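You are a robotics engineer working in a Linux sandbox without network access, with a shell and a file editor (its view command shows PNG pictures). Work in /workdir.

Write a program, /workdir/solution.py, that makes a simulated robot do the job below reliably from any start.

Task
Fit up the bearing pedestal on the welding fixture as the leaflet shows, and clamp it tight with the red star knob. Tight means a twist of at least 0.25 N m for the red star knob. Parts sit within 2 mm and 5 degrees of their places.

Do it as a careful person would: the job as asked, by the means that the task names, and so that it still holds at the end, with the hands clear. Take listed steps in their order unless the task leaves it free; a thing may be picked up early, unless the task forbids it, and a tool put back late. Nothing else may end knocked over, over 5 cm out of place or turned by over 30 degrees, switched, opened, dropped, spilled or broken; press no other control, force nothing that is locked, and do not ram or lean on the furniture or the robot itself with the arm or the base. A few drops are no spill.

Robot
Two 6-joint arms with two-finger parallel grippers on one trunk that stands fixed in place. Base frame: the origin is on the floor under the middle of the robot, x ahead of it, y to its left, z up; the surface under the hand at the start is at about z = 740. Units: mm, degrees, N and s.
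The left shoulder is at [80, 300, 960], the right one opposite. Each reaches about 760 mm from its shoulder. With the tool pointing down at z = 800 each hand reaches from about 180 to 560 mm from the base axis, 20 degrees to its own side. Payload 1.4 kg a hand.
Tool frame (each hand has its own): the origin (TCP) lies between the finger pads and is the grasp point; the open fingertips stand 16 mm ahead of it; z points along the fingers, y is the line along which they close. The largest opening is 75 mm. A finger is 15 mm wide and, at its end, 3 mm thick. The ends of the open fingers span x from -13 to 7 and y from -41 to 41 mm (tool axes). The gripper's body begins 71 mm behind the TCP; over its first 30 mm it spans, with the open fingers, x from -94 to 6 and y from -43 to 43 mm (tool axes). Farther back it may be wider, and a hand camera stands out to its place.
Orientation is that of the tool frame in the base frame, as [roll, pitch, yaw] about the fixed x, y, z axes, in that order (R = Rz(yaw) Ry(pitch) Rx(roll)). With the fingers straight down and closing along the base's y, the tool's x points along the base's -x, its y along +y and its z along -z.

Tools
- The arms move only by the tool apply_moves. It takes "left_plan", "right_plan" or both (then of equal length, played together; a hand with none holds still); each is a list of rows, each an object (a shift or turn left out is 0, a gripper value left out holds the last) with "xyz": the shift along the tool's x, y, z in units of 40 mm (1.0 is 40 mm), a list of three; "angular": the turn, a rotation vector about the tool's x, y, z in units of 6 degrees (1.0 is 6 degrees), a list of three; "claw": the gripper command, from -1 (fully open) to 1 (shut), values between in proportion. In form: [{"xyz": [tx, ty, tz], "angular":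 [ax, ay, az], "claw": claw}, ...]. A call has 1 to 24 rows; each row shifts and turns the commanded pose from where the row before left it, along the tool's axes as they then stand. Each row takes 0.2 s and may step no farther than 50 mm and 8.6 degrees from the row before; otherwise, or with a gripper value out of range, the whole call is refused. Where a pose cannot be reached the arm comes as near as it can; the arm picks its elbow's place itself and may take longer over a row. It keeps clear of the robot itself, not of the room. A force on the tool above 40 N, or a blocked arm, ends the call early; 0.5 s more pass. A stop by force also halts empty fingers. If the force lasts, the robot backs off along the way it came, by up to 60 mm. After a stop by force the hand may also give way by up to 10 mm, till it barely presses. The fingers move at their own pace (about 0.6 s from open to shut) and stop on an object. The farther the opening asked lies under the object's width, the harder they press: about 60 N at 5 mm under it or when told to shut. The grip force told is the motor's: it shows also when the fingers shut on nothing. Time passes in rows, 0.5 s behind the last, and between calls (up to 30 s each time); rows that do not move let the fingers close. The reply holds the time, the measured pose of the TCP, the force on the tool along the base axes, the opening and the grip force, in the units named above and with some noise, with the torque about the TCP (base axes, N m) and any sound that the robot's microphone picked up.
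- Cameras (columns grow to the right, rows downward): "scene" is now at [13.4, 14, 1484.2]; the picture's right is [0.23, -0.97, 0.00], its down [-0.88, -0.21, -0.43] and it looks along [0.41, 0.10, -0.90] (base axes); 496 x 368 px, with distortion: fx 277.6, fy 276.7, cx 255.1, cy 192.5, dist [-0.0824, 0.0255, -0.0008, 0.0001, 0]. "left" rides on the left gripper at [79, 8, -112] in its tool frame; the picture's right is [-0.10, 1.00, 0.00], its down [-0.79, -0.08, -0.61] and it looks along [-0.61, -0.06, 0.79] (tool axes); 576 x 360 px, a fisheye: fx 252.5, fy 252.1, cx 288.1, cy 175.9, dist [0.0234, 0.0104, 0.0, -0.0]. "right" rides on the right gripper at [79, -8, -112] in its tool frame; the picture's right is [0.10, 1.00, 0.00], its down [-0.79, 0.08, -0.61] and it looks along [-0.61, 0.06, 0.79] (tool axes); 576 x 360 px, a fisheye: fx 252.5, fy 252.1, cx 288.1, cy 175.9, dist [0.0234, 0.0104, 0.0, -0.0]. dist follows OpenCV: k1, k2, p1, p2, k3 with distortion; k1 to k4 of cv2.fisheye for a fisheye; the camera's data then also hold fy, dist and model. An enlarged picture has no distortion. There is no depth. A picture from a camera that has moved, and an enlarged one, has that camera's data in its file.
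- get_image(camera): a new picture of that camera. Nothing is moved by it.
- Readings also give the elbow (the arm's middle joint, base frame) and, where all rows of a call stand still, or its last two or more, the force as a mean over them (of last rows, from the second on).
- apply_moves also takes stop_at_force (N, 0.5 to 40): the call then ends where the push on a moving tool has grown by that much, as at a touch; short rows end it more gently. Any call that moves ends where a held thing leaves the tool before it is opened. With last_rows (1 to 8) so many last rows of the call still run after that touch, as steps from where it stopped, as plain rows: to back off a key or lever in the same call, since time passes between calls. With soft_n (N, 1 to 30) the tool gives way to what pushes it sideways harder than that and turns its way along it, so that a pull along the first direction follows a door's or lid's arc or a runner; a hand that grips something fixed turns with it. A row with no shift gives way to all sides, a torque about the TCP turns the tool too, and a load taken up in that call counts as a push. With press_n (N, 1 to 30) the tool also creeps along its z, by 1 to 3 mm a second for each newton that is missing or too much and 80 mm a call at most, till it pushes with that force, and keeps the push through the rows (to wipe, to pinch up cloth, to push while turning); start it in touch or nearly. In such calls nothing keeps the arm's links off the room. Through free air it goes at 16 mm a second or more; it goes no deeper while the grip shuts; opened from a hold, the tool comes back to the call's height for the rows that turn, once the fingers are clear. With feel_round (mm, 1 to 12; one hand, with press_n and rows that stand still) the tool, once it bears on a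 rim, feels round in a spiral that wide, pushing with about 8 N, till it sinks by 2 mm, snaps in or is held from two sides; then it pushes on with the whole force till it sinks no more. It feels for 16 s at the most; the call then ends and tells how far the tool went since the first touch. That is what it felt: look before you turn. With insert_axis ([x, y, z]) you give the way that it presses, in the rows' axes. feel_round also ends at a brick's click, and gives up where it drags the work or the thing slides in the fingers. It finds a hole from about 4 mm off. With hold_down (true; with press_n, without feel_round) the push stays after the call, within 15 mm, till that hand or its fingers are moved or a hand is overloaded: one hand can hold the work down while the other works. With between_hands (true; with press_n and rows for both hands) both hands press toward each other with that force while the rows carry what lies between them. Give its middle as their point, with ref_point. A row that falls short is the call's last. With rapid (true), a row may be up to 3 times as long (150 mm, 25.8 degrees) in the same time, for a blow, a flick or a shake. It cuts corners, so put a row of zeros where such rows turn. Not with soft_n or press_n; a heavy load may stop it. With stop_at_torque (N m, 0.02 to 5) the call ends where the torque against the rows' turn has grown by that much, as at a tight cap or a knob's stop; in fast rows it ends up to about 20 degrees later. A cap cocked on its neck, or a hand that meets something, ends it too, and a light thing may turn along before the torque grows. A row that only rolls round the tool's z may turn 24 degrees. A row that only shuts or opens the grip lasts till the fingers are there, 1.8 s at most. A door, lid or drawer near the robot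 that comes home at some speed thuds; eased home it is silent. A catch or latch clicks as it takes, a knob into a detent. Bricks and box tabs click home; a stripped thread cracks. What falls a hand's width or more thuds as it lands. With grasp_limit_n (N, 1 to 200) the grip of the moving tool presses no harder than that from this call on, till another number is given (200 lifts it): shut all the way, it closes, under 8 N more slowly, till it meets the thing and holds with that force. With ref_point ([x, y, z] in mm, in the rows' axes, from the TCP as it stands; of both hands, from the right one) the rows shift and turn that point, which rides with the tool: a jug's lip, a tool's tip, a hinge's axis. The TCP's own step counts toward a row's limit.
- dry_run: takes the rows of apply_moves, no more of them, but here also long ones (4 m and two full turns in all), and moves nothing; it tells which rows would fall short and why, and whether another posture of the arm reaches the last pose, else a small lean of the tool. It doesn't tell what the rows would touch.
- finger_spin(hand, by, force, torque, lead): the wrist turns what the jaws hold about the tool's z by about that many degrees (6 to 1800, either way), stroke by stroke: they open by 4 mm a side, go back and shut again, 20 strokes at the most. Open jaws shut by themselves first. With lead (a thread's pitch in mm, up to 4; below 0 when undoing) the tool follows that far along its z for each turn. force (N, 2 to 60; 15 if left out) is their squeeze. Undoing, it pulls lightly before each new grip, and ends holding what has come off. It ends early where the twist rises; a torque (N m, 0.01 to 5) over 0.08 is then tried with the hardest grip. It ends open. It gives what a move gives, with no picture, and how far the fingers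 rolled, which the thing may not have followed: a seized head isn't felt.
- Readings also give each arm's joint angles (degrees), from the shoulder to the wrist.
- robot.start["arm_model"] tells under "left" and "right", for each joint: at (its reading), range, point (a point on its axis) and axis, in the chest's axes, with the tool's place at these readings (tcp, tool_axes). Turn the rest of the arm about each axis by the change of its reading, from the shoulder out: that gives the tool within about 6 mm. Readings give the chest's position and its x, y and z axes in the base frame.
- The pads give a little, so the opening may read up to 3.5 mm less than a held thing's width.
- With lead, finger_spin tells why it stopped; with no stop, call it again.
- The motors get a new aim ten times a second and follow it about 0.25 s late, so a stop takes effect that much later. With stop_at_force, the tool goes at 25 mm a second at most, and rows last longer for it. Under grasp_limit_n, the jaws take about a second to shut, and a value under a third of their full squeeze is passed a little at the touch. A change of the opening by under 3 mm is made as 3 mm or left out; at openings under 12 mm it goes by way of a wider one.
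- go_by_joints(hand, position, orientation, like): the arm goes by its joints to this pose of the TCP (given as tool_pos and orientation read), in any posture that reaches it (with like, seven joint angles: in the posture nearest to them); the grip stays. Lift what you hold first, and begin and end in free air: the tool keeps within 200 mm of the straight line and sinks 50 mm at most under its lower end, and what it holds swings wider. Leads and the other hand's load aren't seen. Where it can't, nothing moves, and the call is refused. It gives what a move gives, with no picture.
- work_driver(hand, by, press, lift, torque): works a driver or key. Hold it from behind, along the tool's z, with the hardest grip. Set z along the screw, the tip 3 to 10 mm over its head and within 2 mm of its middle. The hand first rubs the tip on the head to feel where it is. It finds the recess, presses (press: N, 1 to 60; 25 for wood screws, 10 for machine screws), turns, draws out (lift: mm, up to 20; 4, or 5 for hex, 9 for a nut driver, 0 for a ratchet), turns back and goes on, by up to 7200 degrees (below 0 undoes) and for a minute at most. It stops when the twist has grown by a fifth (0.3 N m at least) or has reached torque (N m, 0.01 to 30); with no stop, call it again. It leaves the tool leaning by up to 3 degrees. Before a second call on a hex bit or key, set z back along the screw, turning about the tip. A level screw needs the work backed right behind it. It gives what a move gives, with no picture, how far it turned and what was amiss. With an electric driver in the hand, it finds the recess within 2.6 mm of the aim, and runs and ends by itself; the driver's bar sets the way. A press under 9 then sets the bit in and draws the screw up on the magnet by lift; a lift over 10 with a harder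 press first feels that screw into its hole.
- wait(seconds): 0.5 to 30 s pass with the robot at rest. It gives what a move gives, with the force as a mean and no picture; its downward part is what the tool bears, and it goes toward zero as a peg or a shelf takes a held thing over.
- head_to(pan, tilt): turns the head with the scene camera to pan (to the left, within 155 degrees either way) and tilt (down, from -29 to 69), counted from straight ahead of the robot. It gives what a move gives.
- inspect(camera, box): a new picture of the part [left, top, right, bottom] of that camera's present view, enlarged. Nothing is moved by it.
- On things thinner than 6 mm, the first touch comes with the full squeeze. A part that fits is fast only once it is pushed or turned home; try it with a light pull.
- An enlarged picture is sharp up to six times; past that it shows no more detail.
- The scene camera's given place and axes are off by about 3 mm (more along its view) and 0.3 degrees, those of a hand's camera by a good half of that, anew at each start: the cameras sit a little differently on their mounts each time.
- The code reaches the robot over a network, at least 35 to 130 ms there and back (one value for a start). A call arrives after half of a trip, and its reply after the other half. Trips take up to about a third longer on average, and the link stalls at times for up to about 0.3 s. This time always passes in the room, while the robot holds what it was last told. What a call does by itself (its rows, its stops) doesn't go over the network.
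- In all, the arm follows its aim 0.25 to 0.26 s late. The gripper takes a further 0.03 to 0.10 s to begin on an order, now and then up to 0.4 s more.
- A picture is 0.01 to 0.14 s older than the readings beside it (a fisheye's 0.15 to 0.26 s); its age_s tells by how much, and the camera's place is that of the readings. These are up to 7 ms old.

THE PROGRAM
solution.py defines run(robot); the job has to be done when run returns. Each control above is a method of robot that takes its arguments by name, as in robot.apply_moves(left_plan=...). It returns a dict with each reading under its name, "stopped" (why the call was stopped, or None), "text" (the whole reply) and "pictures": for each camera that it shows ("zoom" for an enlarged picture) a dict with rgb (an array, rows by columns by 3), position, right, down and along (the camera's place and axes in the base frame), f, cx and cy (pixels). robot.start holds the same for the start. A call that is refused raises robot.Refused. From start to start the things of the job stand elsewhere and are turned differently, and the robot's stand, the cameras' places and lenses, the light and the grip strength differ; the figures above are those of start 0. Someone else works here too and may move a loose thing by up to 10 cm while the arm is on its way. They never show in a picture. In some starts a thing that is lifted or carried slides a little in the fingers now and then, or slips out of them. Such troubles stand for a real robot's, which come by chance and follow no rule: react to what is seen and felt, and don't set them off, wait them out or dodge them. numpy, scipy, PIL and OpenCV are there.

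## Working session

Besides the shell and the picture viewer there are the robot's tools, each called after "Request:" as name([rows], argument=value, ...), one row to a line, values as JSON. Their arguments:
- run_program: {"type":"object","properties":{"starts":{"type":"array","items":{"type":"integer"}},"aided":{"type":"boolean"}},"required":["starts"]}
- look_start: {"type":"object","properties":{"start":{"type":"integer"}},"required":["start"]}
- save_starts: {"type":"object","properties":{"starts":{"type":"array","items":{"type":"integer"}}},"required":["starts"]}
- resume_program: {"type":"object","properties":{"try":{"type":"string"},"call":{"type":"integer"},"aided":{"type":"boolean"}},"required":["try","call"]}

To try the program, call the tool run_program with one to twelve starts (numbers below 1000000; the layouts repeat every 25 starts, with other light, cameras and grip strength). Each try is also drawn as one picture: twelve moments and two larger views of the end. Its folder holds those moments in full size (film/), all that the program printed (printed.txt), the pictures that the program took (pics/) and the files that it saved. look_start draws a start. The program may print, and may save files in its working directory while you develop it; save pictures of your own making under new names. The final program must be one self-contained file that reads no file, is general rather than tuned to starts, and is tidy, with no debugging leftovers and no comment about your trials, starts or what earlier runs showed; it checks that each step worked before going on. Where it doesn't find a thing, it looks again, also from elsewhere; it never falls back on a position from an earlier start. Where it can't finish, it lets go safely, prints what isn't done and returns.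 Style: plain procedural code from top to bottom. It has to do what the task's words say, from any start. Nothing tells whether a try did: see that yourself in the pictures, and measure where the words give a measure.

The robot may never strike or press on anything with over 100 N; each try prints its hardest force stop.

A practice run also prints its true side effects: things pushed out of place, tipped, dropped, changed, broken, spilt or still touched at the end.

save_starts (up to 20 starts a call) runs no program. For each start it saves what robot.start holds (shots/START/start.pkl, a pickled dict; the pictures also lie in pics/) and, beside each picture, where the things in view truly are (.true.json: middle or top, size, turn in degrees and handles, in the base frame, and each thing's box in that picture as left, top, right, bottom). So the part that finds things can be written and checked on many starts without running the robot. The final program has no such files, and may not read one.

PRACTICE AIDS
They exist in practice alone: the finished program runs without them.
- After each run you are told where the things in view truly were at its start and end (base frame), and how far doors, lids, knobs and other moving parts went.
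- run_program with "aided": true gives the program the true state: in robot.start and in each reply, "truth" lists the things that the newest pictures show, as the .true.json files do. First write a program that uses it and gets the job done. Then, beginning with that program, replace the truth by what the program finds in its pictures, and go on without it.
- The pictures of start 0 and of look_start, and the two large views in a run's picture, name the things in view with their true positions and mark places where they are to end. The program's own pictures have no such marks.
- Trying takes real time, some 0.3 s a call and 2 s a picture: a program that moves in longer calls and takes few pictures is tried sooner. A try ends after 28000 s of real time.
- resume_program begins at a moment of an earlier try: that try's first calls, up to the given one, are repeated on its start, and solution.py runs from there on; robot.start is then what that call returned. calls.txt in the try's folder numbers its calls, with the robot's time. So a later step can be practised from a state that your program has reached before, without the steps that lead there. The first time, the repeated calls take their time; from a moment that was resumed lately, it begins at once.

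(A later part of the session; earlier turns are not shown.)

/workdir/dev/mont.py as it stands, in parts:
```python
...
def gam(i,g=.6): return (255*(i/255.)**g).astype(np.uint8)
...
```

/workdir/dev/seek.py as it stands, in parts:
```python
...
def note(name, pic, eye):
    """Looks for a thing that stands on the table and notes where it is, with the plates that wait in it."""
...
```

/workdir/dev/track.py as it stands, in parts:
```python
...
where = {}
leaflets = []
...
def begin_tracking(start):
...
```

```bash
cd /workdir; cat dev/job.py dev/top.py
```

```text
# ---------------------------------------------------------------- handling the parts

# How far the arm gives, unseen by its readings, for each newton that presses on the tool.
GIVE = 0.12
# The opening under which the fingers hold nothing.
EMPTY = 2.0
# How far the aim may run ahead of the tool, which keeps the forces light.
LEAD = np.array([7, 7, 7, 3, 3, 3])


def height_over(T, target):
    return T[2, 3] - target[2, 3]


def lead_of(hand, point):
    return gap(true_tool(hand) @ point, true_tool(hand, aim_of(hand)) @ point).clip(-LEAD, LEAD)


def line_up(robot, hand, point, goal, tolerance):
    """Brings a frame that rides with the tool to its goal, going by the readings."""
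    goal = leaned(hand, goal, point)
    for _ in range(4):
        miss = gap(true_tool(hand) @ point, goal)
        if norm(miss[:2]) < tolerance and abs(miss[2]) < 1.5 and norm(miss[3:]) < 1.2:
            break
        glide(robot, hand, shifted(goal, lead_of(hand, point)) @ inv(point), 6, touching=True)


def aside(target, misses):
    """The place to aim at after so many attempts: on a spiral round the target, and allowing for how they fell beside it."""
    n = len(misses)
    spiral = 0.4 * np.sqrt(n) * np.array([np.cos(2.4 * n), np.sin(2.4 * n)])
    return pose((*spiral + sum(misses) / (n + 1), 0)) @ target


def work_down(robot, hand, point, target, rim, bottom, attempt=0):
    """Lowers a frame that rides with the tool past a rim to a height over its target. Tells whether it got there.

    It keeps to its line by the readings and stops at a light push, which may be a little firmer in each attempt."""
    lead, height, idle = lead_of(hand, point), height_over(true_tool(hand) @ point, target), 0
    for _ in range(40):
        level = max(height - (6 if height > rim - 3 or idle else 10), bottom - 0.5 - 2 * idle)
        goal = shifted(leaned(hand, raised(target, level), point), lead) @ inv(point)
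        if steer(robot, hand, line_to(hand, [goal], 2.5), touching=True):
            raise Setback(f"the {hand} hand was stopped on its way down")
        now, push = true_tool(hand) @ point, arms[hand]["force"][2]
        before, height = height, height_over(now, target) + GIVE * max(push, 0)
        idle = idle + 1 if height > before - 1.5 else 0
        caught = push > min(5 + attempt, 12) or idle > 2
        miss = gap(now, leaned(hand, raised(target, height_over(now, target)), point))
        say('    down', round(height, 1), 'done' if height < bottom + (2.5 if caught or idle else 1.2) else f'stuck {int(caught)}', 'miss', miss[[0, 1, 5]], 'lead', lead[:3], 'F', arms[hand]['force'])
        if height < bottom + (2.5 if caught or idle else 1.2):
            return True
        if caught:
            break
        lead = (lead + np.r_[0.8 * miss[:2], 0.8 * (level - height), 0.5 * miss[3:]]).clip(-LEAD, LEAD)
    return False


def try_down(robot, hand, point, target, rim, bottom, misses):
    """Lines up, clear of a rim that is near, and works down. Where it catches, it notes the miss and eases off again."""
    target, height = aside(target, misses), height_over(true_tool(hand) @ point, target)
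    level = rim + 4 if rim - 2 < height < rim + 9 else max(height, 3)
    line_up(robot, hand, point, raised(target, level), 0.7 if bottom < rim else 3.0)
    if work_down(robot, hand, point, target, rim, bottom, len(misses)):
        return True
    miss = gap(true_tool(hand) @ point, target)
    misses.append(miss[:2].clip(-2.5, 2.5) * (abs(miss[2] + rim) < 2.5))
    deep = arms[hand]["holds"] and -miss[2] < rim - 6
    glide(robot, hand, raised(true_tool(hand), 1 if deep else 6), 4, touching=True)
    return False


def take_hold(robot, name, plan):
    hand, arm = plan["hand"], arms[plan["hand"]]
    set_opening(robot, hand, 0)
    say('gripped', name, arm['opening'], gap(true_tool(hand), where[name] @ plan["tool"]))
    if not max(plan["width"] - 7, EMPTY) < arm["opening"] < plan["width"] + 3:
        raise Setback(f"the fingers missed the {name}")
    held = inv(true_tool(hand)) @ where[name]
    arm.update(holds=name, grip=plan)
    believe(name, held, spread_of(1.5, (1.5, 3, 1.5), inv(held)))


def let_go(robot, hand):
    """Eases a firm push, and opens the fingers."""
    arm, name = arms[hand], arms[hand]["holds"]
    if arm["force"][2] > 8:
        eased_off = raised(true_tool(hand, aim_of(hand)), min(arm["force"][2] / 2 - 2.5, 5))
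        steer(robot, hand, line_to(hand, [eased_off], 3))
    T, width = place_of(name), arm["opening"]
    set_opening(robot, hand, arm["grip"]["opening"])
    if arm["opening"] < width + 1:
        set_opening(robot, hand, width + 4)
    arm.update(holds=None, aim=None)
    believe(name, T, spread_of(1.0, 1.0))


def check_grip(robot, hand, others=None, focus=None):
    """Looks at how a part lies in the hand, and at other things."""
    name = arms[hand]["holds"]
    found = look(robot, hand, {**(others or {}), name: sliding(name)}, focus)
    if found[name] is False and not look(robot, hand, {name: sliding(name)})[name]:
        raise Setback(f"the {name} does not show in the hand")
    return found


def misfit(name):
    """How far a part is from its seat: sideways, in height, and in degrees."""
    miss = inv(where["fixture"] @ SEATS[name]) @ place_of(name)
    askew = abs((yaw_of(miss) + 90) % 180 - 90) if PERIOD[name] == 180 else 0.0
    return np.array([norm(miss[:2, 3]), abs(miss[2, 3]), max(lean_of(miss), askew)])


def seated(name):
    """Whether a part is in its place; for the knob, whether it is on the stud."""
    return name in where and (misfit(name) < (4.5, RIMS[name][0] + 2 if name == "knob" else 2.5, 4.5)).all()


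def nearly_in(name):
    return (misfit(name) < (12, RIMS[name][0] + 10, 25)).all()


def will_settle(name, attempts):
    """Whether a part that binds is so far in that its own weight may take it home, once the fingers let it go."""
    rims = RIMS[name]
    level = rims[-1] - 6 if attempts < 5 else min(rims[0] - 6, rims[-1] + 5)
    return attempts > 0 and (misfit(name) < (4.5, level, 8)).all()


def reach_for(robot, name, plan):
    """Brings the open fingers round a part, looking at it on the way."""
    hand, grip = plan["hand"], plan["tool"]
    tips = carry(where[name] @ grip, edge_points(fingers(plan["opening"]), 5))[:, 2].min()
    top = outline_of(name, where[name])[:, 2].max() - tips
    park(robot, OTHER[hand])
    travel(robot, hand, raised(where[name] @ grip, max(LIFT, top + 14)), plan["opening"])
    make_out(robot, hand, name, shoved(name))
    travel(robot, hand, raised(where[name] @ grip, top + 14))
    misses = []
    while len(misses) < 8:
        if look(robot, hand, {name: shoved(name)})[name] is False:
            forget(name)
            raise Setback(f"the {name} has moved")
        if not misses:
            work_down(robot, hand, np.eye(4), where[name] @ grip, top, top + 4)
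        if try_down(robot, hand, np.eye(4), where[name] @ grip, top, 0, misses):
            return line_up(robot, hand, np.eye(4), where[name] @ grip, 2.0)
    raise Setback(f"the fingers did not get round the {name}")


def pick(robot, name, plan):
    """Takes a part up. After a failure the part is looked for afresh, and another grip is favoured."""
    hand = plan["hand"]
    try:
        reach_for(robot, name, plan)
        take_hold(robot, name, plan)
    except Setback:
        if name in where:
            balked.append(where[name] @ plan["tool"])
            forget(name)
        raise
    glide(robot, hand, raised(true_tool(hand), 7 if nearly_in(name) else LIFT), 6)
    check_grip(robot, hand)


def seat_of(name, height):
    """A held part's seat, as the parts that take it up at that height really stand."""
    seat = where["fixture"] @ SEATS[name]
    hosts = [host for host, below in HOSTS.get(name, {}).items() if height <= below]
    seen = [gap(seat, nearest_turn(host, where[host], where["fixture"] @ SEATS[host]) @ inv(SEATS[host]) @ SEATS[name])
            for host in hosts]
    return nearest_turn(name, shifted(seat, np.mean(seen, 0) * (1, 1, 0, 0, 0, 1)) if seen else seat, place_of(name))


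def sight(robot, hand, rim):
    """Looks at a held part over a rim on the way to its seat, and tells its pose in that seat."""
    name = arms[hand]["holds"]
    focus = np.vstack([outline_of(name, T, 8) for T in (place_of(name), raised(seat_of(name, rim), rim - 5))])
    hosts = {host: LEANING if host in SIDE_PLATES else None for host in HOSTS.get(name, {})}
    found = check_grip(robot, hand, {"fixture": None, **hosts}, focus)
    for host in hosts if name == "first web" and misfit(name)[1] > RIMS[name][0] else ():
        if found[host] is False:
            forget(host)
        if not seated(host):
            raise Setback(f"the {host} no longer stands right")
    say('  over', name, rim, gap(place_of(name), raised(seat_of(name, rim), rim)))
    return seat_of(name, rim)


def withdraw(robot, hand):
    """Lets go, rises, and looks at how the part stands."""
    name, grip = arms[hand]["holds"], arms[hand]["grip"]
    let_go(robot, hand)
    if grip["opening"] < grip["width"] + 4:
        left_at = where[name]
        glide(robot, hand, raised(true_tool(hand), 9), 3)
        look(robot, hand, {name: UNSETTLED})
        say('  cling?', name, round(height_over(where[name], left_at), 1), arms[hand]['opening'])
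        if height_over(where[name], left_at) > 2.5:
            take_hold(robot, name, grip)
            raise Setback(f"the {name} clung to the fingers")
    glide(robot, hand, raised(true_tool(hand), LIFT), 5)
    make_out(robot, hand, name, UNSETTLED + LEANING * (name in SIDE_PLATES))


def put_in(robot, name, plan):
    """Lowers a held part into its seat, rim by rim, sighting it anew before each attempt."""
    hand, rims = plan["hand"], RIMS[name]
    if not nearly_in(name):
        travel(robot, hand, raised(plan["target"], rims[0] + 16) @ inv(where[name]))
    misses = [[] for _ in rims]
    for _ in range(24):
        k = sum(rim > misfit(name)[1] + 2 for rim in rims[:-1])
        target = sight(robot, hand, rims[k])
        if seated(name) or will_settle(name, len(misses[-1])):
            return withdraw(robot, hand)
        near = height_over(place_of(name), target) < rims[k] + 9
        bottom = [*np.add(rims, 4.5), 0][k + near]
        if try_down(robot, hand, where[name], target, rims[k], bottom, misses[k]) and near:
            misses[k].append(np.zeros(2))
    balked.append(target @ inv(where[name]))
    raise Setback(f"the {name} would not go in")


def put_down(robot, hand, target):
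    """Sets a held part on the table, on the rest, or into its slot in the rack."""
    name = arms[hand]["holds"]
    slot = 14.0 if name in HOMES["rack"] and lean_of(target) < 10 else 0.0
    travel(robot, hand, raised(target, slot + 25) @ inv(where[name]))
    look(robot, hand, {name: sliding(name)})
    if slot == 0:
        work_down(robot, hand, where[name], target, 0, -4)
        return withdraw(robot, hand)
    work_down(robot, hand, where[name], target, slot, slot + 5)
    misses = []
    while len(misses) < 10:
        look(robot, hand, {name: sliding(name)})
        if try_down(robot, hand, where[name], nearest_turn(name, home_of(name)[0], target), slot, 0, misses):
            return withdraw(robot, hand)
    balked.append(target @ inv(where[name]))
    raise Setback(f"the {name} would not go into the rack")
# ---------------------------------------------------------------- the job

STEPS = [*SEATS, "tightening"]
fitted = []


def share_out_pins():
    """Gives each pin the hole that it is easier to take it to."""
    pins, costs = ("first pin", "second pin"), []
    for _ in range(2):
        costs.append(sum(min(best_transfer(pin, GRIPS[pin], clearance_maps(pin))["cost"], 50) for pin in pins))
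        if len(costs) == 1 or costs[0] < costs[1]:
            where[pins[0]], where[pins[1]] = where[pins[1]], where[pins[0]]


def fit(robot, name):
    """Takes a part to its place, or a step nearer to it. Tells whether it is in its place."""
    if name == "tightening":
        screw_down(robot)
        say('SEATED?', name, misfit("knob"))
        return True
    for missing in [part for part in SEATS if part not in where]:
        seek(robot, missing)
    if seated(name):
        return True
    plan = plan_transfer(name)
    if not np.isfinite(plan["cost"]):
        forget(name)
        raise Setback(f"the {name} cannot be reached")
    say('PLAN', name, plan['hand'], describe(where[name] @ plan['tool']), describe(plan['target'] @ plan['tool']), round(plan['cost'], 1), plan['width'], plan['opening'], plan['direct'], where[name][:3, 3], round(lean_of(where[name])), round(lean_of(plan['target'])))
    pick(robot, name, plan)
    if not plan["direct"]:
        put_down(robot, plan["hand"], plan["target"])
    elif name == "knob":
        start_knob(robot, plan)
        withdraw(robot, plan["hand"])
    else:
        put_in(robot, name, plan)
    say('SEATED?', name, misfit(name), (inv(where["fixture"] @ SEATS[name]) @ where[name])[:3, 3])
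    return seated(name)


def note_slips(robot):
    """Forgets a part that has left the fingers, and grows less sure of what it may have fallen on."""
    take_in(robot.wait(seconds=2))
    for name in [arm["holds"] for arm in arms.values() if arm["holds"] and arm["opening"] < EMPTY]:
        print(f"The {name} has slipped out of the fingers.")
        forget(name)
        for other in where:
            if other not in ("fixture", *fitted) and norm(where[other][:2, 3] - lost_at[name][-1][:2]) < 160:
                doubt[SLOT[other], SLOT[other]] += roundly(other, shoved(other))


def free_hands(robot):
    """After a setback: sets down what is still held, and lifts the hands clear."""
    for _ in range(5):
        try:
            note_slips(robot)
            for hand, arm in arms.items():
                if seated(arm["holds"]):
                    withdraw(robot, hand)
                elif arm["holds"]:
                    put_down(robot, hand, resting_place(hand))
                elif not arm["parked"]:
                    set_opening(robot, hand, min(arm["opening"] + 4, 75))
                    glide(robot, hand, raised(true_tool(hand), LIFT), 6)
            return
        except Setback as setback:
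            print(f"Trying again: {setback}.")
    raise Impasse("the hands cannot be freed")


def assemble(robot):
    rounds = dict.fromkeys(STEPS, 0)
    while True:
        unsteady = ["knob"] if "first web" in fitted else SIDE_PLATES
        fitted[:] = [name for name in fitted if name not in unsteady or seated(name)]
        name = next((name for name in STEPS if name not in fitted), None)
        if name is None:
            return
        rounds[name] += 1
        if rounds[name] > 12:
            raise Impasse(f"nothing has worked for the {name}")
        try:
            if fit(robot, name):
                fitted.append(name)
        except Setback as setback:
            print(f"Trying again: {setback}.")
            free_hands(robot)


def stand_down(robot):
    """Lowers what is still held onto whatever is under it, lets go, and takes both hands out of the way."""
    for hand, arm in arms.items():
        try:
            if arm["holds"]:
                work_down(robot, hand, np.eye(4), raised(true_tool(hand), -300), 0, 0)
                let_go(robot, hand)
            park(robot, hand)
        except Setback as setback:
            print(f"Left standing: {setback}.")


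def run(robot):
    begin_tracking(robot.start)
    try:
        find_everything(robot)
        for hand in SIDE:
            calibrate(robot, hand)
            park(robot, hand)
        if "first pin" in where and "second pin" in where:
            share_out_pins()
        assemble(robot)
    except (Setback, Impasse, robot.Refused) as trouble:
        print(f"Giving up: {trouble}.")
    stand_down(robot)
    left = [name for name in STEPS if name not in fitted]
    print(f"Not done: {', '.join(left)}." if left else "The pedestal is fitted up and clamped.")
```

```bash
cd /workdir; cat dev/models.py; grep -n "leaflet\|LEAFLET" dev/*.py | grep -v "^dev/models"
```

```text
# ---------------------------------------------------------------- the things
# Each has its origin in the middle of its underside, x along its length and z up.
# The fixture's origin lies in its top face, with y pointing away from the robot.

TABLE = 740.0
FIXTURE_HEIGHT = 35.5
STUD_TOP = 106.8
UPRIGHT = pose(R=turn((90, 0, 0)))


def star(lobe_at, lobe, core, n=120):
    a = np.arange(n) * 2 * np.pi / n
    b = (a + np.pi / 6) % (np.pi / 3) - np.pi / 6
    chord = lobe**2 - (lobe_at * np.sin(b)) ** 2
    r = np.maximum(np.where(chord > 0, lobe_at * np.cos(b) + np.sqrt(np.abs(chord)), 0), core)
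    return np.column_stack([r * np.cos(a), r * np.sin(a)])


GRID = [circle(8.3, x, y) for x in (-100, -50, 0, 50, 100) for y in (-50, 0, 50) if x or y]
FIXTURE = [prism(oblong(250, 149.6), -FIXTURE_HEIGHT, 0, GRID, bores=False, rims=(0, 1)),
           prism(circle(22.1), 0, 10), prism(circle(4.85, n=36), 10, STUD_TOP, rims=(0, 1))]
PIN = [prism(circle(7.8), 0, 16.6, rims=(1, 0)), prism(circle(12), 16.6, 26.3),
       prism(circle(6), 26.3, 39, rims=(1, 0)), prism(circle(6), 39, 44, tapered=circle(3.5), rims=(0, 1))]
FOOT = [prism(oblong(128, 58), 0, 6, [circle(7.2), circle(6.5, 50), circle(6.5, -50)]
              + [oblong(17.2, 7.2, x, y) for x in (-33, 33) for y in (-18, 18)])]
SIDE_PLATE = [prism(mirrored([(25, 5.5), (25, 0), (41, 0), (41, 5.5), (48, 5.5), (40, 53.5), (30.55, 53.5),
                              (30.55, 29.3), (23.45, 29.3), (23.45, 53.5), (13, 53.5), (13, 59)]),
                    -3, 3, frame=UPRIGHT)]
WEB = [prism(mirrored([(14.5, 0), (14.5, 24.7), (21.5, 24.7), (21.5, 0), (29, 0), (29, 48)]), -3, 3, frame=UPRIGHT)]
TOP = [prism(oblong(80, 58), 0, 6, [circle(10.3), oblong(27.1, 7, 0, 18), oblong(27.1, 7, 0, -18)])]
BOSS = [prism(circle(9.2), 0, 0.8, [circle(6.2)], circle(10), rims=(1, 0)),
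        prism(circle(10), 0.8, 5.5, [circle(5.55)], rims=(1, 0)),
        prism(circle(16.4), 5.5, 6.1, tapered=circle(17), rims=(1, 0)),
        prism(circle(17), 6.1, 20.9, [circle(5.55)], bores=False),
        prism(circle(17), 20.9, 21.5, [circle(6.2)], circle(16.4), rims=(0, 1), bores=False)]
PAD = [prism(circle(20), 0, 9.3), prism(circle(20), 9.3, 9.9, [circle(6.2)], circle(19.4), rims=(0, 1), bores=False)]
LOBES, LOBE_FACES = star(16.1, 7.2, 16.3), star(16.1, 5.7, 14.8)
KNOB = [prism(circle(10.4), 0, 0.6, [circle(6.2)], circle(11), rims=(1, 0)), prism(circle(11), 0.6, 11.8, rims=(1, 0)),
        prism(LOBE_FACES, 11.8, 13.3, tapered=LOBES, rims=(1, 0)), prism(LOBES, 13.3, 24.5),
        prism(LOBES, 24.5, 26, [circle(6.95)], LOBE_FACES, rims=(0, 1), bores=False)]
RACK = [prism(oblong(120, 180), 0, 18.8, [oblong(98.8, 7.5, 0, 23), oblong(98.8, 7.5, 0, 69),
                                          oblong(61, 7.5, 0, -23), oblong(61, 7.5, 0, -69)], bores=False, rims=(0, 1))]
REST = [prism(oblong(100, 170), 0, 8, rims=(0, 1))] + [prism(oblong(10, 158, x), 8, 20, rims=(0, 1)) for x in (-31, 31)]
PIN_HOLDER = [prism(oblong(110, 50), 0, 22, [circle(8.7, -28.5), circle(8.7, 28.5)], bores=False)]
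TIP_HOLDER = [prism(oblong(60, 60), 0, 15), prism(circle(5.5), 15, 49, tapered=circle(4))]
TRAY = [prism(oblong(100, 80), 0, 28)]

# What stands fixed on the bench with the fixture: its lugs and the welding gun.
FITTINGS = [prism(oblong(296, 26), -35, -22), prism(oblong(330, 80, -735, -90), -35, 120)]
# A leaning leaflet: whole, in strips that stay straight in a fisheye picture, and as steps that the hands keep clear of.
SHEET = pose((0, 0, 2), turn((63, 0, 0)))
LEAFLET = [prism(oblong(424, 300, 0, 150), -3, 0, frame=SHEET, rims=(0, 1))]
LEAFLET_STRIPS = [prism(oblong(56, 306, x, 147), -3, 0, frame=SHEET) for x in np.linspace(-189, 189, 8)]
LEAFLET_STEPS = [prism(oblong(440, 200, 0, 100 + 14 * k), 0, 28 * (k + 1)) for k in range(10)]
# The plate that carries the arms, in the base frame, and the same with the berth that the hands give it.
STAND = [prism(oblong(400, 860, -38), 845, 868)]
STAND_BERTH = [prism(oblong(456, 900, -38), 845, 875)]

# Colours as log red/green, log green/blue and log brightness against the table, with their spread.
BLACK = (-0.02, -0.07, -0.95), (0.10, 0.10, 0.30)
STEEL = (-0.06, -0.09, -0.45), (0.05, 0.06, 0.40)
GREY = (-0.02, -0.04, -0.80), (0.06, 0.07, 0.55)
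WOOD = (0.15, 0.22, -0.10), (0.07, 0.09, 0.40)
BRASS = (0.23, 0.85, -0.45), (0.13, 0.35, 1.00)
COPPER = (0.45, 0.38, -0.50), (0.15, 0.17, 0.80)
RED = (0.75, 0.03, -0.70), (0.22, 0.13, 0.60)
YELLOW = (0.17, 1.05, 0.10), (0.12, 0.35, 0.60)

# Name: model, colour, and the turn about z after which it looks the same (0 if it is round).
THINGS = {
    "fixture": (FIXTURE, BLACK, 180), "rack": (RACK, WOOD, 360), "rest": (REST, STEEL, 360),
    "pin holder": (PIN_HOLDER, WOOD, 180), "tip holder": (TIP_HOLDER, WOOD, 90), "tray": (TRAY, YELLOW, 180),
    "first pin": (PIN, BRASS, 0), "second pin": (PIN, BRASS, 0), "foot plate": (FOOT, STEEL, 180),
    "first side plate": (SIDE_PLATE, STEEL, 180), "second side plate": (SIDE_PLATE, STEEL, 180),
    "first web": (WEB, STEEL, 180), "second web": (WEB, STEEL, 180), "top plate": (TOP, STEEL, 180),
    "boss": (BOSS, GREY, 0), "pad": (PAD, COPPER, 0), "knob": (KNOB, RED, 60),
}
MODEL, COLOUR, PERIOD = ({name: row[k] for name, row in THINGS.items()} for k in range(3))

# The ways in which each part can lie on a level top, upright first, and those in which it can lean on something.
FLAT, ROLLED, TURNED_OVER = np.eye(4), pose(R=turn((90, 0, 0))), pose(R=turn((180, 0, 0)))
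PIN_ATTITUDES = [pose(R=turn((angle, 0, 0))) for angle in (0, 75, 90)]
ATTITUDES = {
    "first pin": PIN_ATTITUDES, "second pin": PIN_ATTITUDES, "foot plate": [FLAT], "top plate": [FLAT],
    "first side plate": [FLAT, ROLLED], "second side plate": [FLAT, ROLLED], "first web": [FLAT, ROLLED],
    "second web": [FLAT, ROLLED], "boss": [FLAT, ROLLED, TURNED_OVER], "pad": [FLAT, ROLLED],
    "knob": [FLAT, pose(R=turn((51, 0, 0))), pose(R=turn((45, 0, 0)) @ turn((0, 0, 30))), ROLLED, TURNED_OVER],
}
ROUND_LEANS = [pose(R=turn((angle, 0, 0))) for angle in (20, 40, 60, 115, 135, 160)]
PLATE_LEANS = [pose(R=turn(angle * np.r_[axis, 0])) for axis in circle(1, n=8) for angle in (12, 25, 40, 55, 72)]
LEANS = {name: [lean @ ways[-1] for lean in PLATE_LEANS] if PERIOD[name] == 180 else ROUND_LEANS for name, ways in ATTITUDES.items()}

# Where the plates wait, in their holders' frames.
HOMES = {
    "rack": {"first side plate": pose((0, 69, 5)), "second side plate": pose((0, 23, 5)),
             "first web": pose((0, -23, 5)), "second web": pose((0, -69, 5))},
    "rest": {"foot plate": pose((0, -48, 20)), "top plate": pose((0, 48, 20))},
}

# The leaflet's steps in their order, with each part's seat in the fixture's frame.
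SEATS = {
    "first pin": pose((-50, 0, -16.6)), "second pin": pose((50, 0, -16.6)), "foot plate": pose((0, 0, 10)),
    "first side plate": pose((0, 18, 10.5)), "second side plate": pose((0, -18, 10.5)),
    "first web": flat_pose(-27, 0, 16, 90), "second web": flat_pose(27, 0, 16, 90),
    "top plate": pose((0, 0, 64)), "boss": pose((0, 0, 64.7)), "pad": pose((0, 0, 86.5)), "knob": pose((0, 0, 96.4)),
}
dev/dbg.py:39:    pickle.dump((arms, where, doubt, D['calls'], list(fitted), list(leaflets)), open(f'cp_{D["calls"]}.pkl', 'wb')); say('CHECKPOINT', tag, 't', round(D['moved']['t']), 'real', round(time.time() - D['t0']))
dev/dbg.py:41:    a, w, d, D['calls'], f, leaflets[:] = pickle.load(open(path, 'rb')); arms.update(a); where.update(w); doubt[:] = d; fitted[:] = f
dev/seek.py:28:def note_leaflets(pic, eye):
dev/seek.py:29:    """Notes how the leaflet behind the fixture stands. The other one belongs to the welding gun's place."""
dev/seek.py:31:    T = eye @ locate([pic], LEAFLET, inv(eye) @ behind, spread_of((55, 30, 0.5), (2, 0.1, 7)))[0]
dev/seek.py:32:    leaflets[:] = flat_pose(*T[:2, 3], TABLE, yaw_of(T)), where["fixture"] @ pose((-607, 186, -FIXTURE_HEIGHT))
dev/seek.py:45:            note_leaflets(pic, eye)
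dev/seek.py:71:    """Marks where a hand camera's picture shows that hand, the leaflets, or the edges of things whose places are known."""
dev/seek.py:73:    strips = [solid for T in leaflets for solid in placed(LEAFLET_STRIPS, inv(eye) @ T)]
dev/track.py:16:leaflets = []
dev/track.py:123:    steps = [solid for T in leaflets for solid in placed(LEAFLET_STEPS, T)]
```

```bash
cd /workdir; cat dev/off.py; ls runs | tail -40; ls runs/*start19 runs/*start44 runs/*start69 2>/dev/null | head -60
```

```text
# offline: the library plus loaders for a run's pictures
import re,glob,json,pickle,time
_s=''.join(open(f'/workdir/dev/{f}.py').read()+'\n\n' for f in 'head geo edge models kin track find plan move seek job knob top'.split())
def say(*a,**k):
    if VERB: print(*a)
VERB=0
exec(_s)
import sys; sys.path.insert(0,'/workdir/dev')
from mont import mont,gam
np.set_printoptions(precision=2,suppress=True,linewidth=200)
def load_pic(f):
    p=json.load(open(f[:-4]+'.json')); p['rgb']=cv2.imread(f)[:,:,::-1].copy(); return p
def restore(path):
    a,w,d,n,f=pickle.load(open(path,'rb'))[:5]; arms.update(a); where.clear(); where.update(w); doubt[:]=d; fitted[:]=f
def overlay(pic,model,S,scr=(),im=None,col=(0,255,0)):
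    im=gam(pic['rgb'],.7) if im is None else im
    for u in project(pic,carry(S,visible_edges(pic,model,S,scr,3.0)[0])): im[int(round(u[1])),int(round(u[0]))]=col
    return im
def describe(T):
    z=T[:3,2];y=T[:3,1];h=np.degrees(np.arctan2(-y[0],y[1]));t=np.degrees(np.arctan2(z[0]*np.cos(np.radians(h))+z[1]*np.sin(np.radians(h)),-z[2]));return round(h),round(t)
032_start12
032_start13
032_start16
032_start18
032_start19
032_start2
032_start29
032_start4
032_start51
032_start54
032_start57
032_start6
033_start12
033_start17
033_start18
033_start2
033_start22
033_start29
033_start4
033_start54
033_start6
033_start9
034_start60
034_start61
034_start63
034_start64
034_start65
034_start66
034_start68
034_start70
034_start73
034_start74
035_start60
035_start63
035_start65
035_start68
035_start70
035_start73
035_start76
035_start77
runs/027_start19:
calls.txt
cp_115.pkl
cp_162.pkl
cp_198.pkl
cp_234.pkl
cp_281.pkl
cp_324.pkl
cp_35.pkl
cp_369.pkl
cp_383.pkl
cp_393.pkl
cp_403.pkl
cp_413.pkl
cp_77.pkl
film.png
looks.pkl
printed.txt
solution.py
survey_10.pkl
trace.pkl
v0041.jpg
v0044.jpg
v0058.jpg
v0063.jpg
v0068.jpg
v0073.jpg
v0077.jpg
v0083.jpg
v0086.jpg
v0096.jpg
v0101.jpg
v0106.jpg
v0111.jpg
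v0115.jpg
v0121.jpg
v0124.jpg
v0132.jpg
v0137.jpg
v0142.jpg
v0153.jpg
v0158.jpg
v0162.jpg
v0167.jpg
v0170.jpg
v0180.jpg
v0185.jpg
v0190.jpg
v0194.jpg
v0198.jpg
v0204.jpg
v0207.jpg
v0216.jpg
v0221.jpg
v0226.jpg
v0230.jpg
v0234.jpg
v0240.jpg
v0243.jpg
v0256.jpg
```

```bash
cd /workdir; cat dev/track.py; cat > /tmp/l19.py <<'E'
exec(open('/workdir/dev/off.py').read())
begin_tracking(pickle.load(open('/workdir/shots/0/start.pkl','rb')))
VERB=1
ims=[]
for d in sys.argv[1:]:
    d='/workdir/runs/'+d
    sv=sorted(glob.glob(d+'/survey_*.pkl'),key=lambda f:int(f.split('_')[-1][:-4]));cp=sorted(glob.glob(d+'/cp_*.pkl'),key=lambda f:int(f.split('_')[-1][:-4]))
    pic,eye,_=pickle.load(open(sv[0],'rb'));w=pickle.load(open(cp[0],'rb'))[1]
    pic={k:pic[k] for k in ('rgb','f','cx','cy')};where.clear();leaflets.clear()
    for name in ("fixture", "rack", "rest", "pin holder", "tip holder", "tray", "knob", "pad", "first pin", "second pin", "boss"): note(name,pic,eye)
    print({n:w[n][:3,3] for n in w if 'pin' in n})
    im=gam(pic['rgb'],.8); im[pic['free']==0]//=2
    ims.append(im)
cv2.imwrite('/tmp/a.png',np.vstack([cv2.resize(i,(1400,int(1400*i.shape[0]/i.shape[1]))) for i in ims])[:,:,::-1])
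E
OMP_NUM_THREADS=1 python3 /tmp/l19.py 032_start19
```

```text
# ---------------------------------------------------------------- keeping track
# One Kalman filter holds where the things are and how each arm's readings err: the set of its
# base, the offsets of its joints, and a small rest that changes as it moves. The fixture, as
# the scene camera first shows it, defines the frame.

BASE_DOUBT = [9, 7, 5, 0.7, 0.7, 0.9]
JOINT_DOUBT = [0.8, 0.8, 1.0, 2.5, 2.5, 3.0]
REST_DOUBT = np.array([0.8, 0.8, 0.8, 0.2, 0.2, 0.2])
BACKLASH = np.array([0.155, 0.05, 0.015, 0.03, 0.1, 0.055])
FIT_DOUBT = np.diag([0.12, 0.12, 0.12, 0.08, 0.08, 0.08]) ** 2
SLOT = {hand: slice(18 * k, 18 * k + 18) for k, hand in enumerate(SIDE)}
SLOT.update({name: slice(36 + 6 * k, 42 + 6 * k) for k, name in enumerate(THINGS)})

arms = {}
where = {}
leaflets = []
lost_at = collections.defaultdict(list)
doubt = np.zeros((36 + 6 * len(THINGS),) * 2)


def set_doubt(name, spread):
    doubt[SLOT[name]] = doubt[:, SLOT[name]] = 0
    doubt[SLOT[name], SLOT[name]] = spread


def roundly(name, spread):
    """The covariance without the turn that does not show on a round thing."""
    keep = np.r_[np.ones(5), PERIOD[name] > 0]
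    return spread * np.outer(keep, keep)


def believe(name, T, spread):
    """Notes a thing's pose: in the tool's frame while a hand holds it."""
    where[name] = T
    set_doubt(name, roundly(name, spread))


def forget(name):
    """Notes that a part is no longer where it was thought to be."""
    lost_at[name].append(middle_of(name, place_of(name)))
    del where[name]
    for arm in arms.values():
        if arm["holds"] == name:
            arm["holds"] = None


def reading_in(reply, hand):
    return pose(reply[hand + "_tool_pos"], Rotation.from_euler("xyz", reply[hand + "_orientation"], degrees=True).as_matrix())


def begin_tracking(start):
    where.clear()
    for hand in SIDE:
        reading = reading_in(start, hand)
        mount = inv(reading) @ camera_pose(start["pictures"][hand])
        arms[hand] = dict(joints=joints_for(hand, reading)[0], error=np.zeros(18), mount=mount,
                          lens=start["pictures"][hand], holds=None, parked=False, aim=None, slack=np.zeros(6))
        set_doubt(hand, np.diag(np.r_[BASE_DOUBT, JOINT_DOUBT, REST_DOUBT]) ** 2)
    take_in(start)


def take_in(reply, ways=None):
    """Notes a reply's readings; ways holds the joint readings that a hand was led through."""
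    for hand, arm in arms.items():
        q = joints_for(hand, reading_in(reply, hand))[0]
        way = (ways or {}).get(hand, [q])
        for step in np.diff([arm["joints"], *(way + (q - way[-1]))], axis=0):
            arm["slack"] = np.clip(arm["slack"] - step, -BACKLASH, BACKLASH)
        kept = np.exp(-norm(q - arm["joints"]) / 40 - 0.03)
        rest = slice(SLOT[hand].stop - 6, SLOT[hand].stop)
        arm["error"][12:] *= kept
        doubt[rest] *= kept
        doubt[:, rest] *= kept
        doubt[rest, rest] += np.diag((1 - kept**2) * REST_DOUBT**2)
        arm.update(joints=q, opening=reply[hand + "_opening"], torque=np.array(reply[hand + "_torque"]),
                   force=np.array(reply.get(hand + "_mean force", reply[hand + "_ft_force"])))


def base_error(hand, error):
    shoulder = pose((60, 300 * SIDE[hand], 960))
    return nudged(shoulder, error[:6]) @ inv(shoulder)


def true_tool(hand, q=None, error=None):
    """Where the tool truly is at these joint readings; by default at the present ones."""
    q = arms[hand]["joints"] + arms[hand]["slack"] if q is None else q
    error = arms[hand]["error"] if error is None else error
    return nudged(base_error(hand, error) @ tool_at(hand, q + error[6:12]), error[12:])


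def joints_to_reach(hand, T):
    """Joint readings that truly bring the tool to these poses, and their room to the limits."""
    error = arms[hand]["error"]
    return joints_for(hand, inv(base_error(hand, error)) @ T @ inv(nudged(np.eye(4), error[12:])), error[6:12])


def true_camera(hand, error=None):
    return true_tool(hand, error=error) @ arms[hand]["mount"]


def place_of(name):
    for hand, arm in arms.items():
        if arm["holds"] == name:
            return true_tool(hand) @ where[name]
    return where[name]


def outline_of(name, T, margin=0.0):
    P = carry(T, np.vstack([corners_of(solid) for solid in MODEL[name]]))
    return np.vstack([P + d for d in margin * np.vstack([np.eye(3), -np.eye(3)])])


def middle_of(name, T):
    P = outline_of(name, FLAT)
    return carry(T, (P.min(0) + P.max(0)) / 2)


def solids_except(*names):
    return [solid for name in where if name not in names for solid in placed(MODEL[name], place_of(name))]


def fittings():
    steps = [solid for T in leaflets for solid in placed(LEAFLET_STEPS, T)]
    return placed(FITTINGS, where["fixture"]) + steps if "fixture" in where else []


def screens_for(name, eye):
    """Everything that may hide a thing, in the frame of a camera."""
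    hands = [solid for hand, arm in arms.items() if not arm["parked"]
             for solid in placed(fingers(arm["opening"]) + CARRIAGE, true_tool(hand))]
    return placed(solids_except(name) + hands + STAND, inv(eye))


def shown(hand, name, eye, screens):
    """The part of a thing's edges that a hand's camera would see from there."""
    seen_as = inv(eye) @ place_of(name)
    free, whole = (len(visible_edges(arms[hand]["lens"], MODEL[name], seen_as, s, margin=m)[0])
                   for s, m in ((screens, 3), ((), -1000)))
    return free / max(whole, 1)


def observe(hand, name, pics, upset=None, least=0.5):
    """Fits a thing in a hand camera's pictures and updates the filter. Tells whether it is there; None if hidden.

    upset is the covariance of a move that it may have made unseen, and least the share of its edges that must show."""
    arm, eye = arms[hand], true_camera(hand)
    guess, screens = inv(eye) @ place_of(name), screens_for(name, eye)
    if shown(hand, name, eye, screens) < 0.15:
        return None
    H = np.zeros((6, len(doubt)))
    H[:, SLOT[name]] = np.eye(6)
    if arm["holds"] != name:
        H[:, SLOT[hand]] = np.transpose([100 * step_between(guess, inv(true_camera(hand, arm["error"] + d)) @ where[name])
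                                         for d in 0.01 * np.eye(18)])
    spread, moved = H @ doubt @ H.T + FIT_DOUBT, np.zeros((6, 6))
    seen_as, info, share = locate(pics, MODEL[name], guess, spread, screens)
    for scale, fair in ((1, 1.0), (4, 0.68)):
        if upset is not None and share < fair:
            again = locate(pics, MODEL[name], guess, spread + scale * roundly(name, upset), screens)
            if again[2] > share + 0.02 * scale:
                (seen_as, info, share), moved = again, scale * roundly(name, upset)
    say('  see', hand, name, round(share, 2), step_between(guess, seen_as), 'UP' * int(moved.any()), hush=len(pics) < 2)
    if share < least:
        return False
    spread += moved
    doubt[SLOT[name], SLOT[name]] += moved
    gain = doubt @ H.T @ np.linalg.inv(spread)
    change = gain @ step_between(guess, seen_as)
    doubt[:] -= gain @ (spread - np.linalg.inv(np.linalg.inv(spread) + info)) @ gain.T
    for other in arms:
        arms[other]["error"] += change[SLOT[other]]
    for other in where:
        where[other] = nudged(where[other], change[SLOT[other]])
    return True
spot fixture [1.11, 0.61, 0.59] [ 475.61 -112.    775.68   89.74]
spot rack [1.08, 0.64, 0.59] [ 474.34 -363.64  740.4   -84.47]
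spot rest [0.98, 0.51, 0.35] [419.99 162.48 740.18 -64.54]
spot pin holder [1.05, 0.68, 0.62] [ 318.85 -356.58  739.95   89.85]
spot tip holder [1.04, 1.04, 1.03] [386.85 339.26 739.87  89.64]
spot tray [0.91, 0.82, 0.74] [546.69 349.27 739.54  89.99]
spot knob [0.89, 0.49, 0.46] [ 340.79 -142.52  740.03   38.56]
spot pad [1.13, 0.43, 0.13] [258.19  -1.97 740.05  -0.21]
spot first pin [0.93, 0.53, 0.32] [ 373.43 -469.51  739.82   -0.02]
spot second pin [0.53, 0.32, 0.23] [360.89 309.35 740.32  -0.05]
spot boss [1.02, 0.44, 0.34] [ 246.07 -146.45  740.01   -0.24]
{'pin holder': array([ 318.85, -356.58,  740.  ]), 'first pin': array([ 564.07, -193.75,  740.  ]), 'second pin': array([ 373.26, -469.17,  740.  ])}
```

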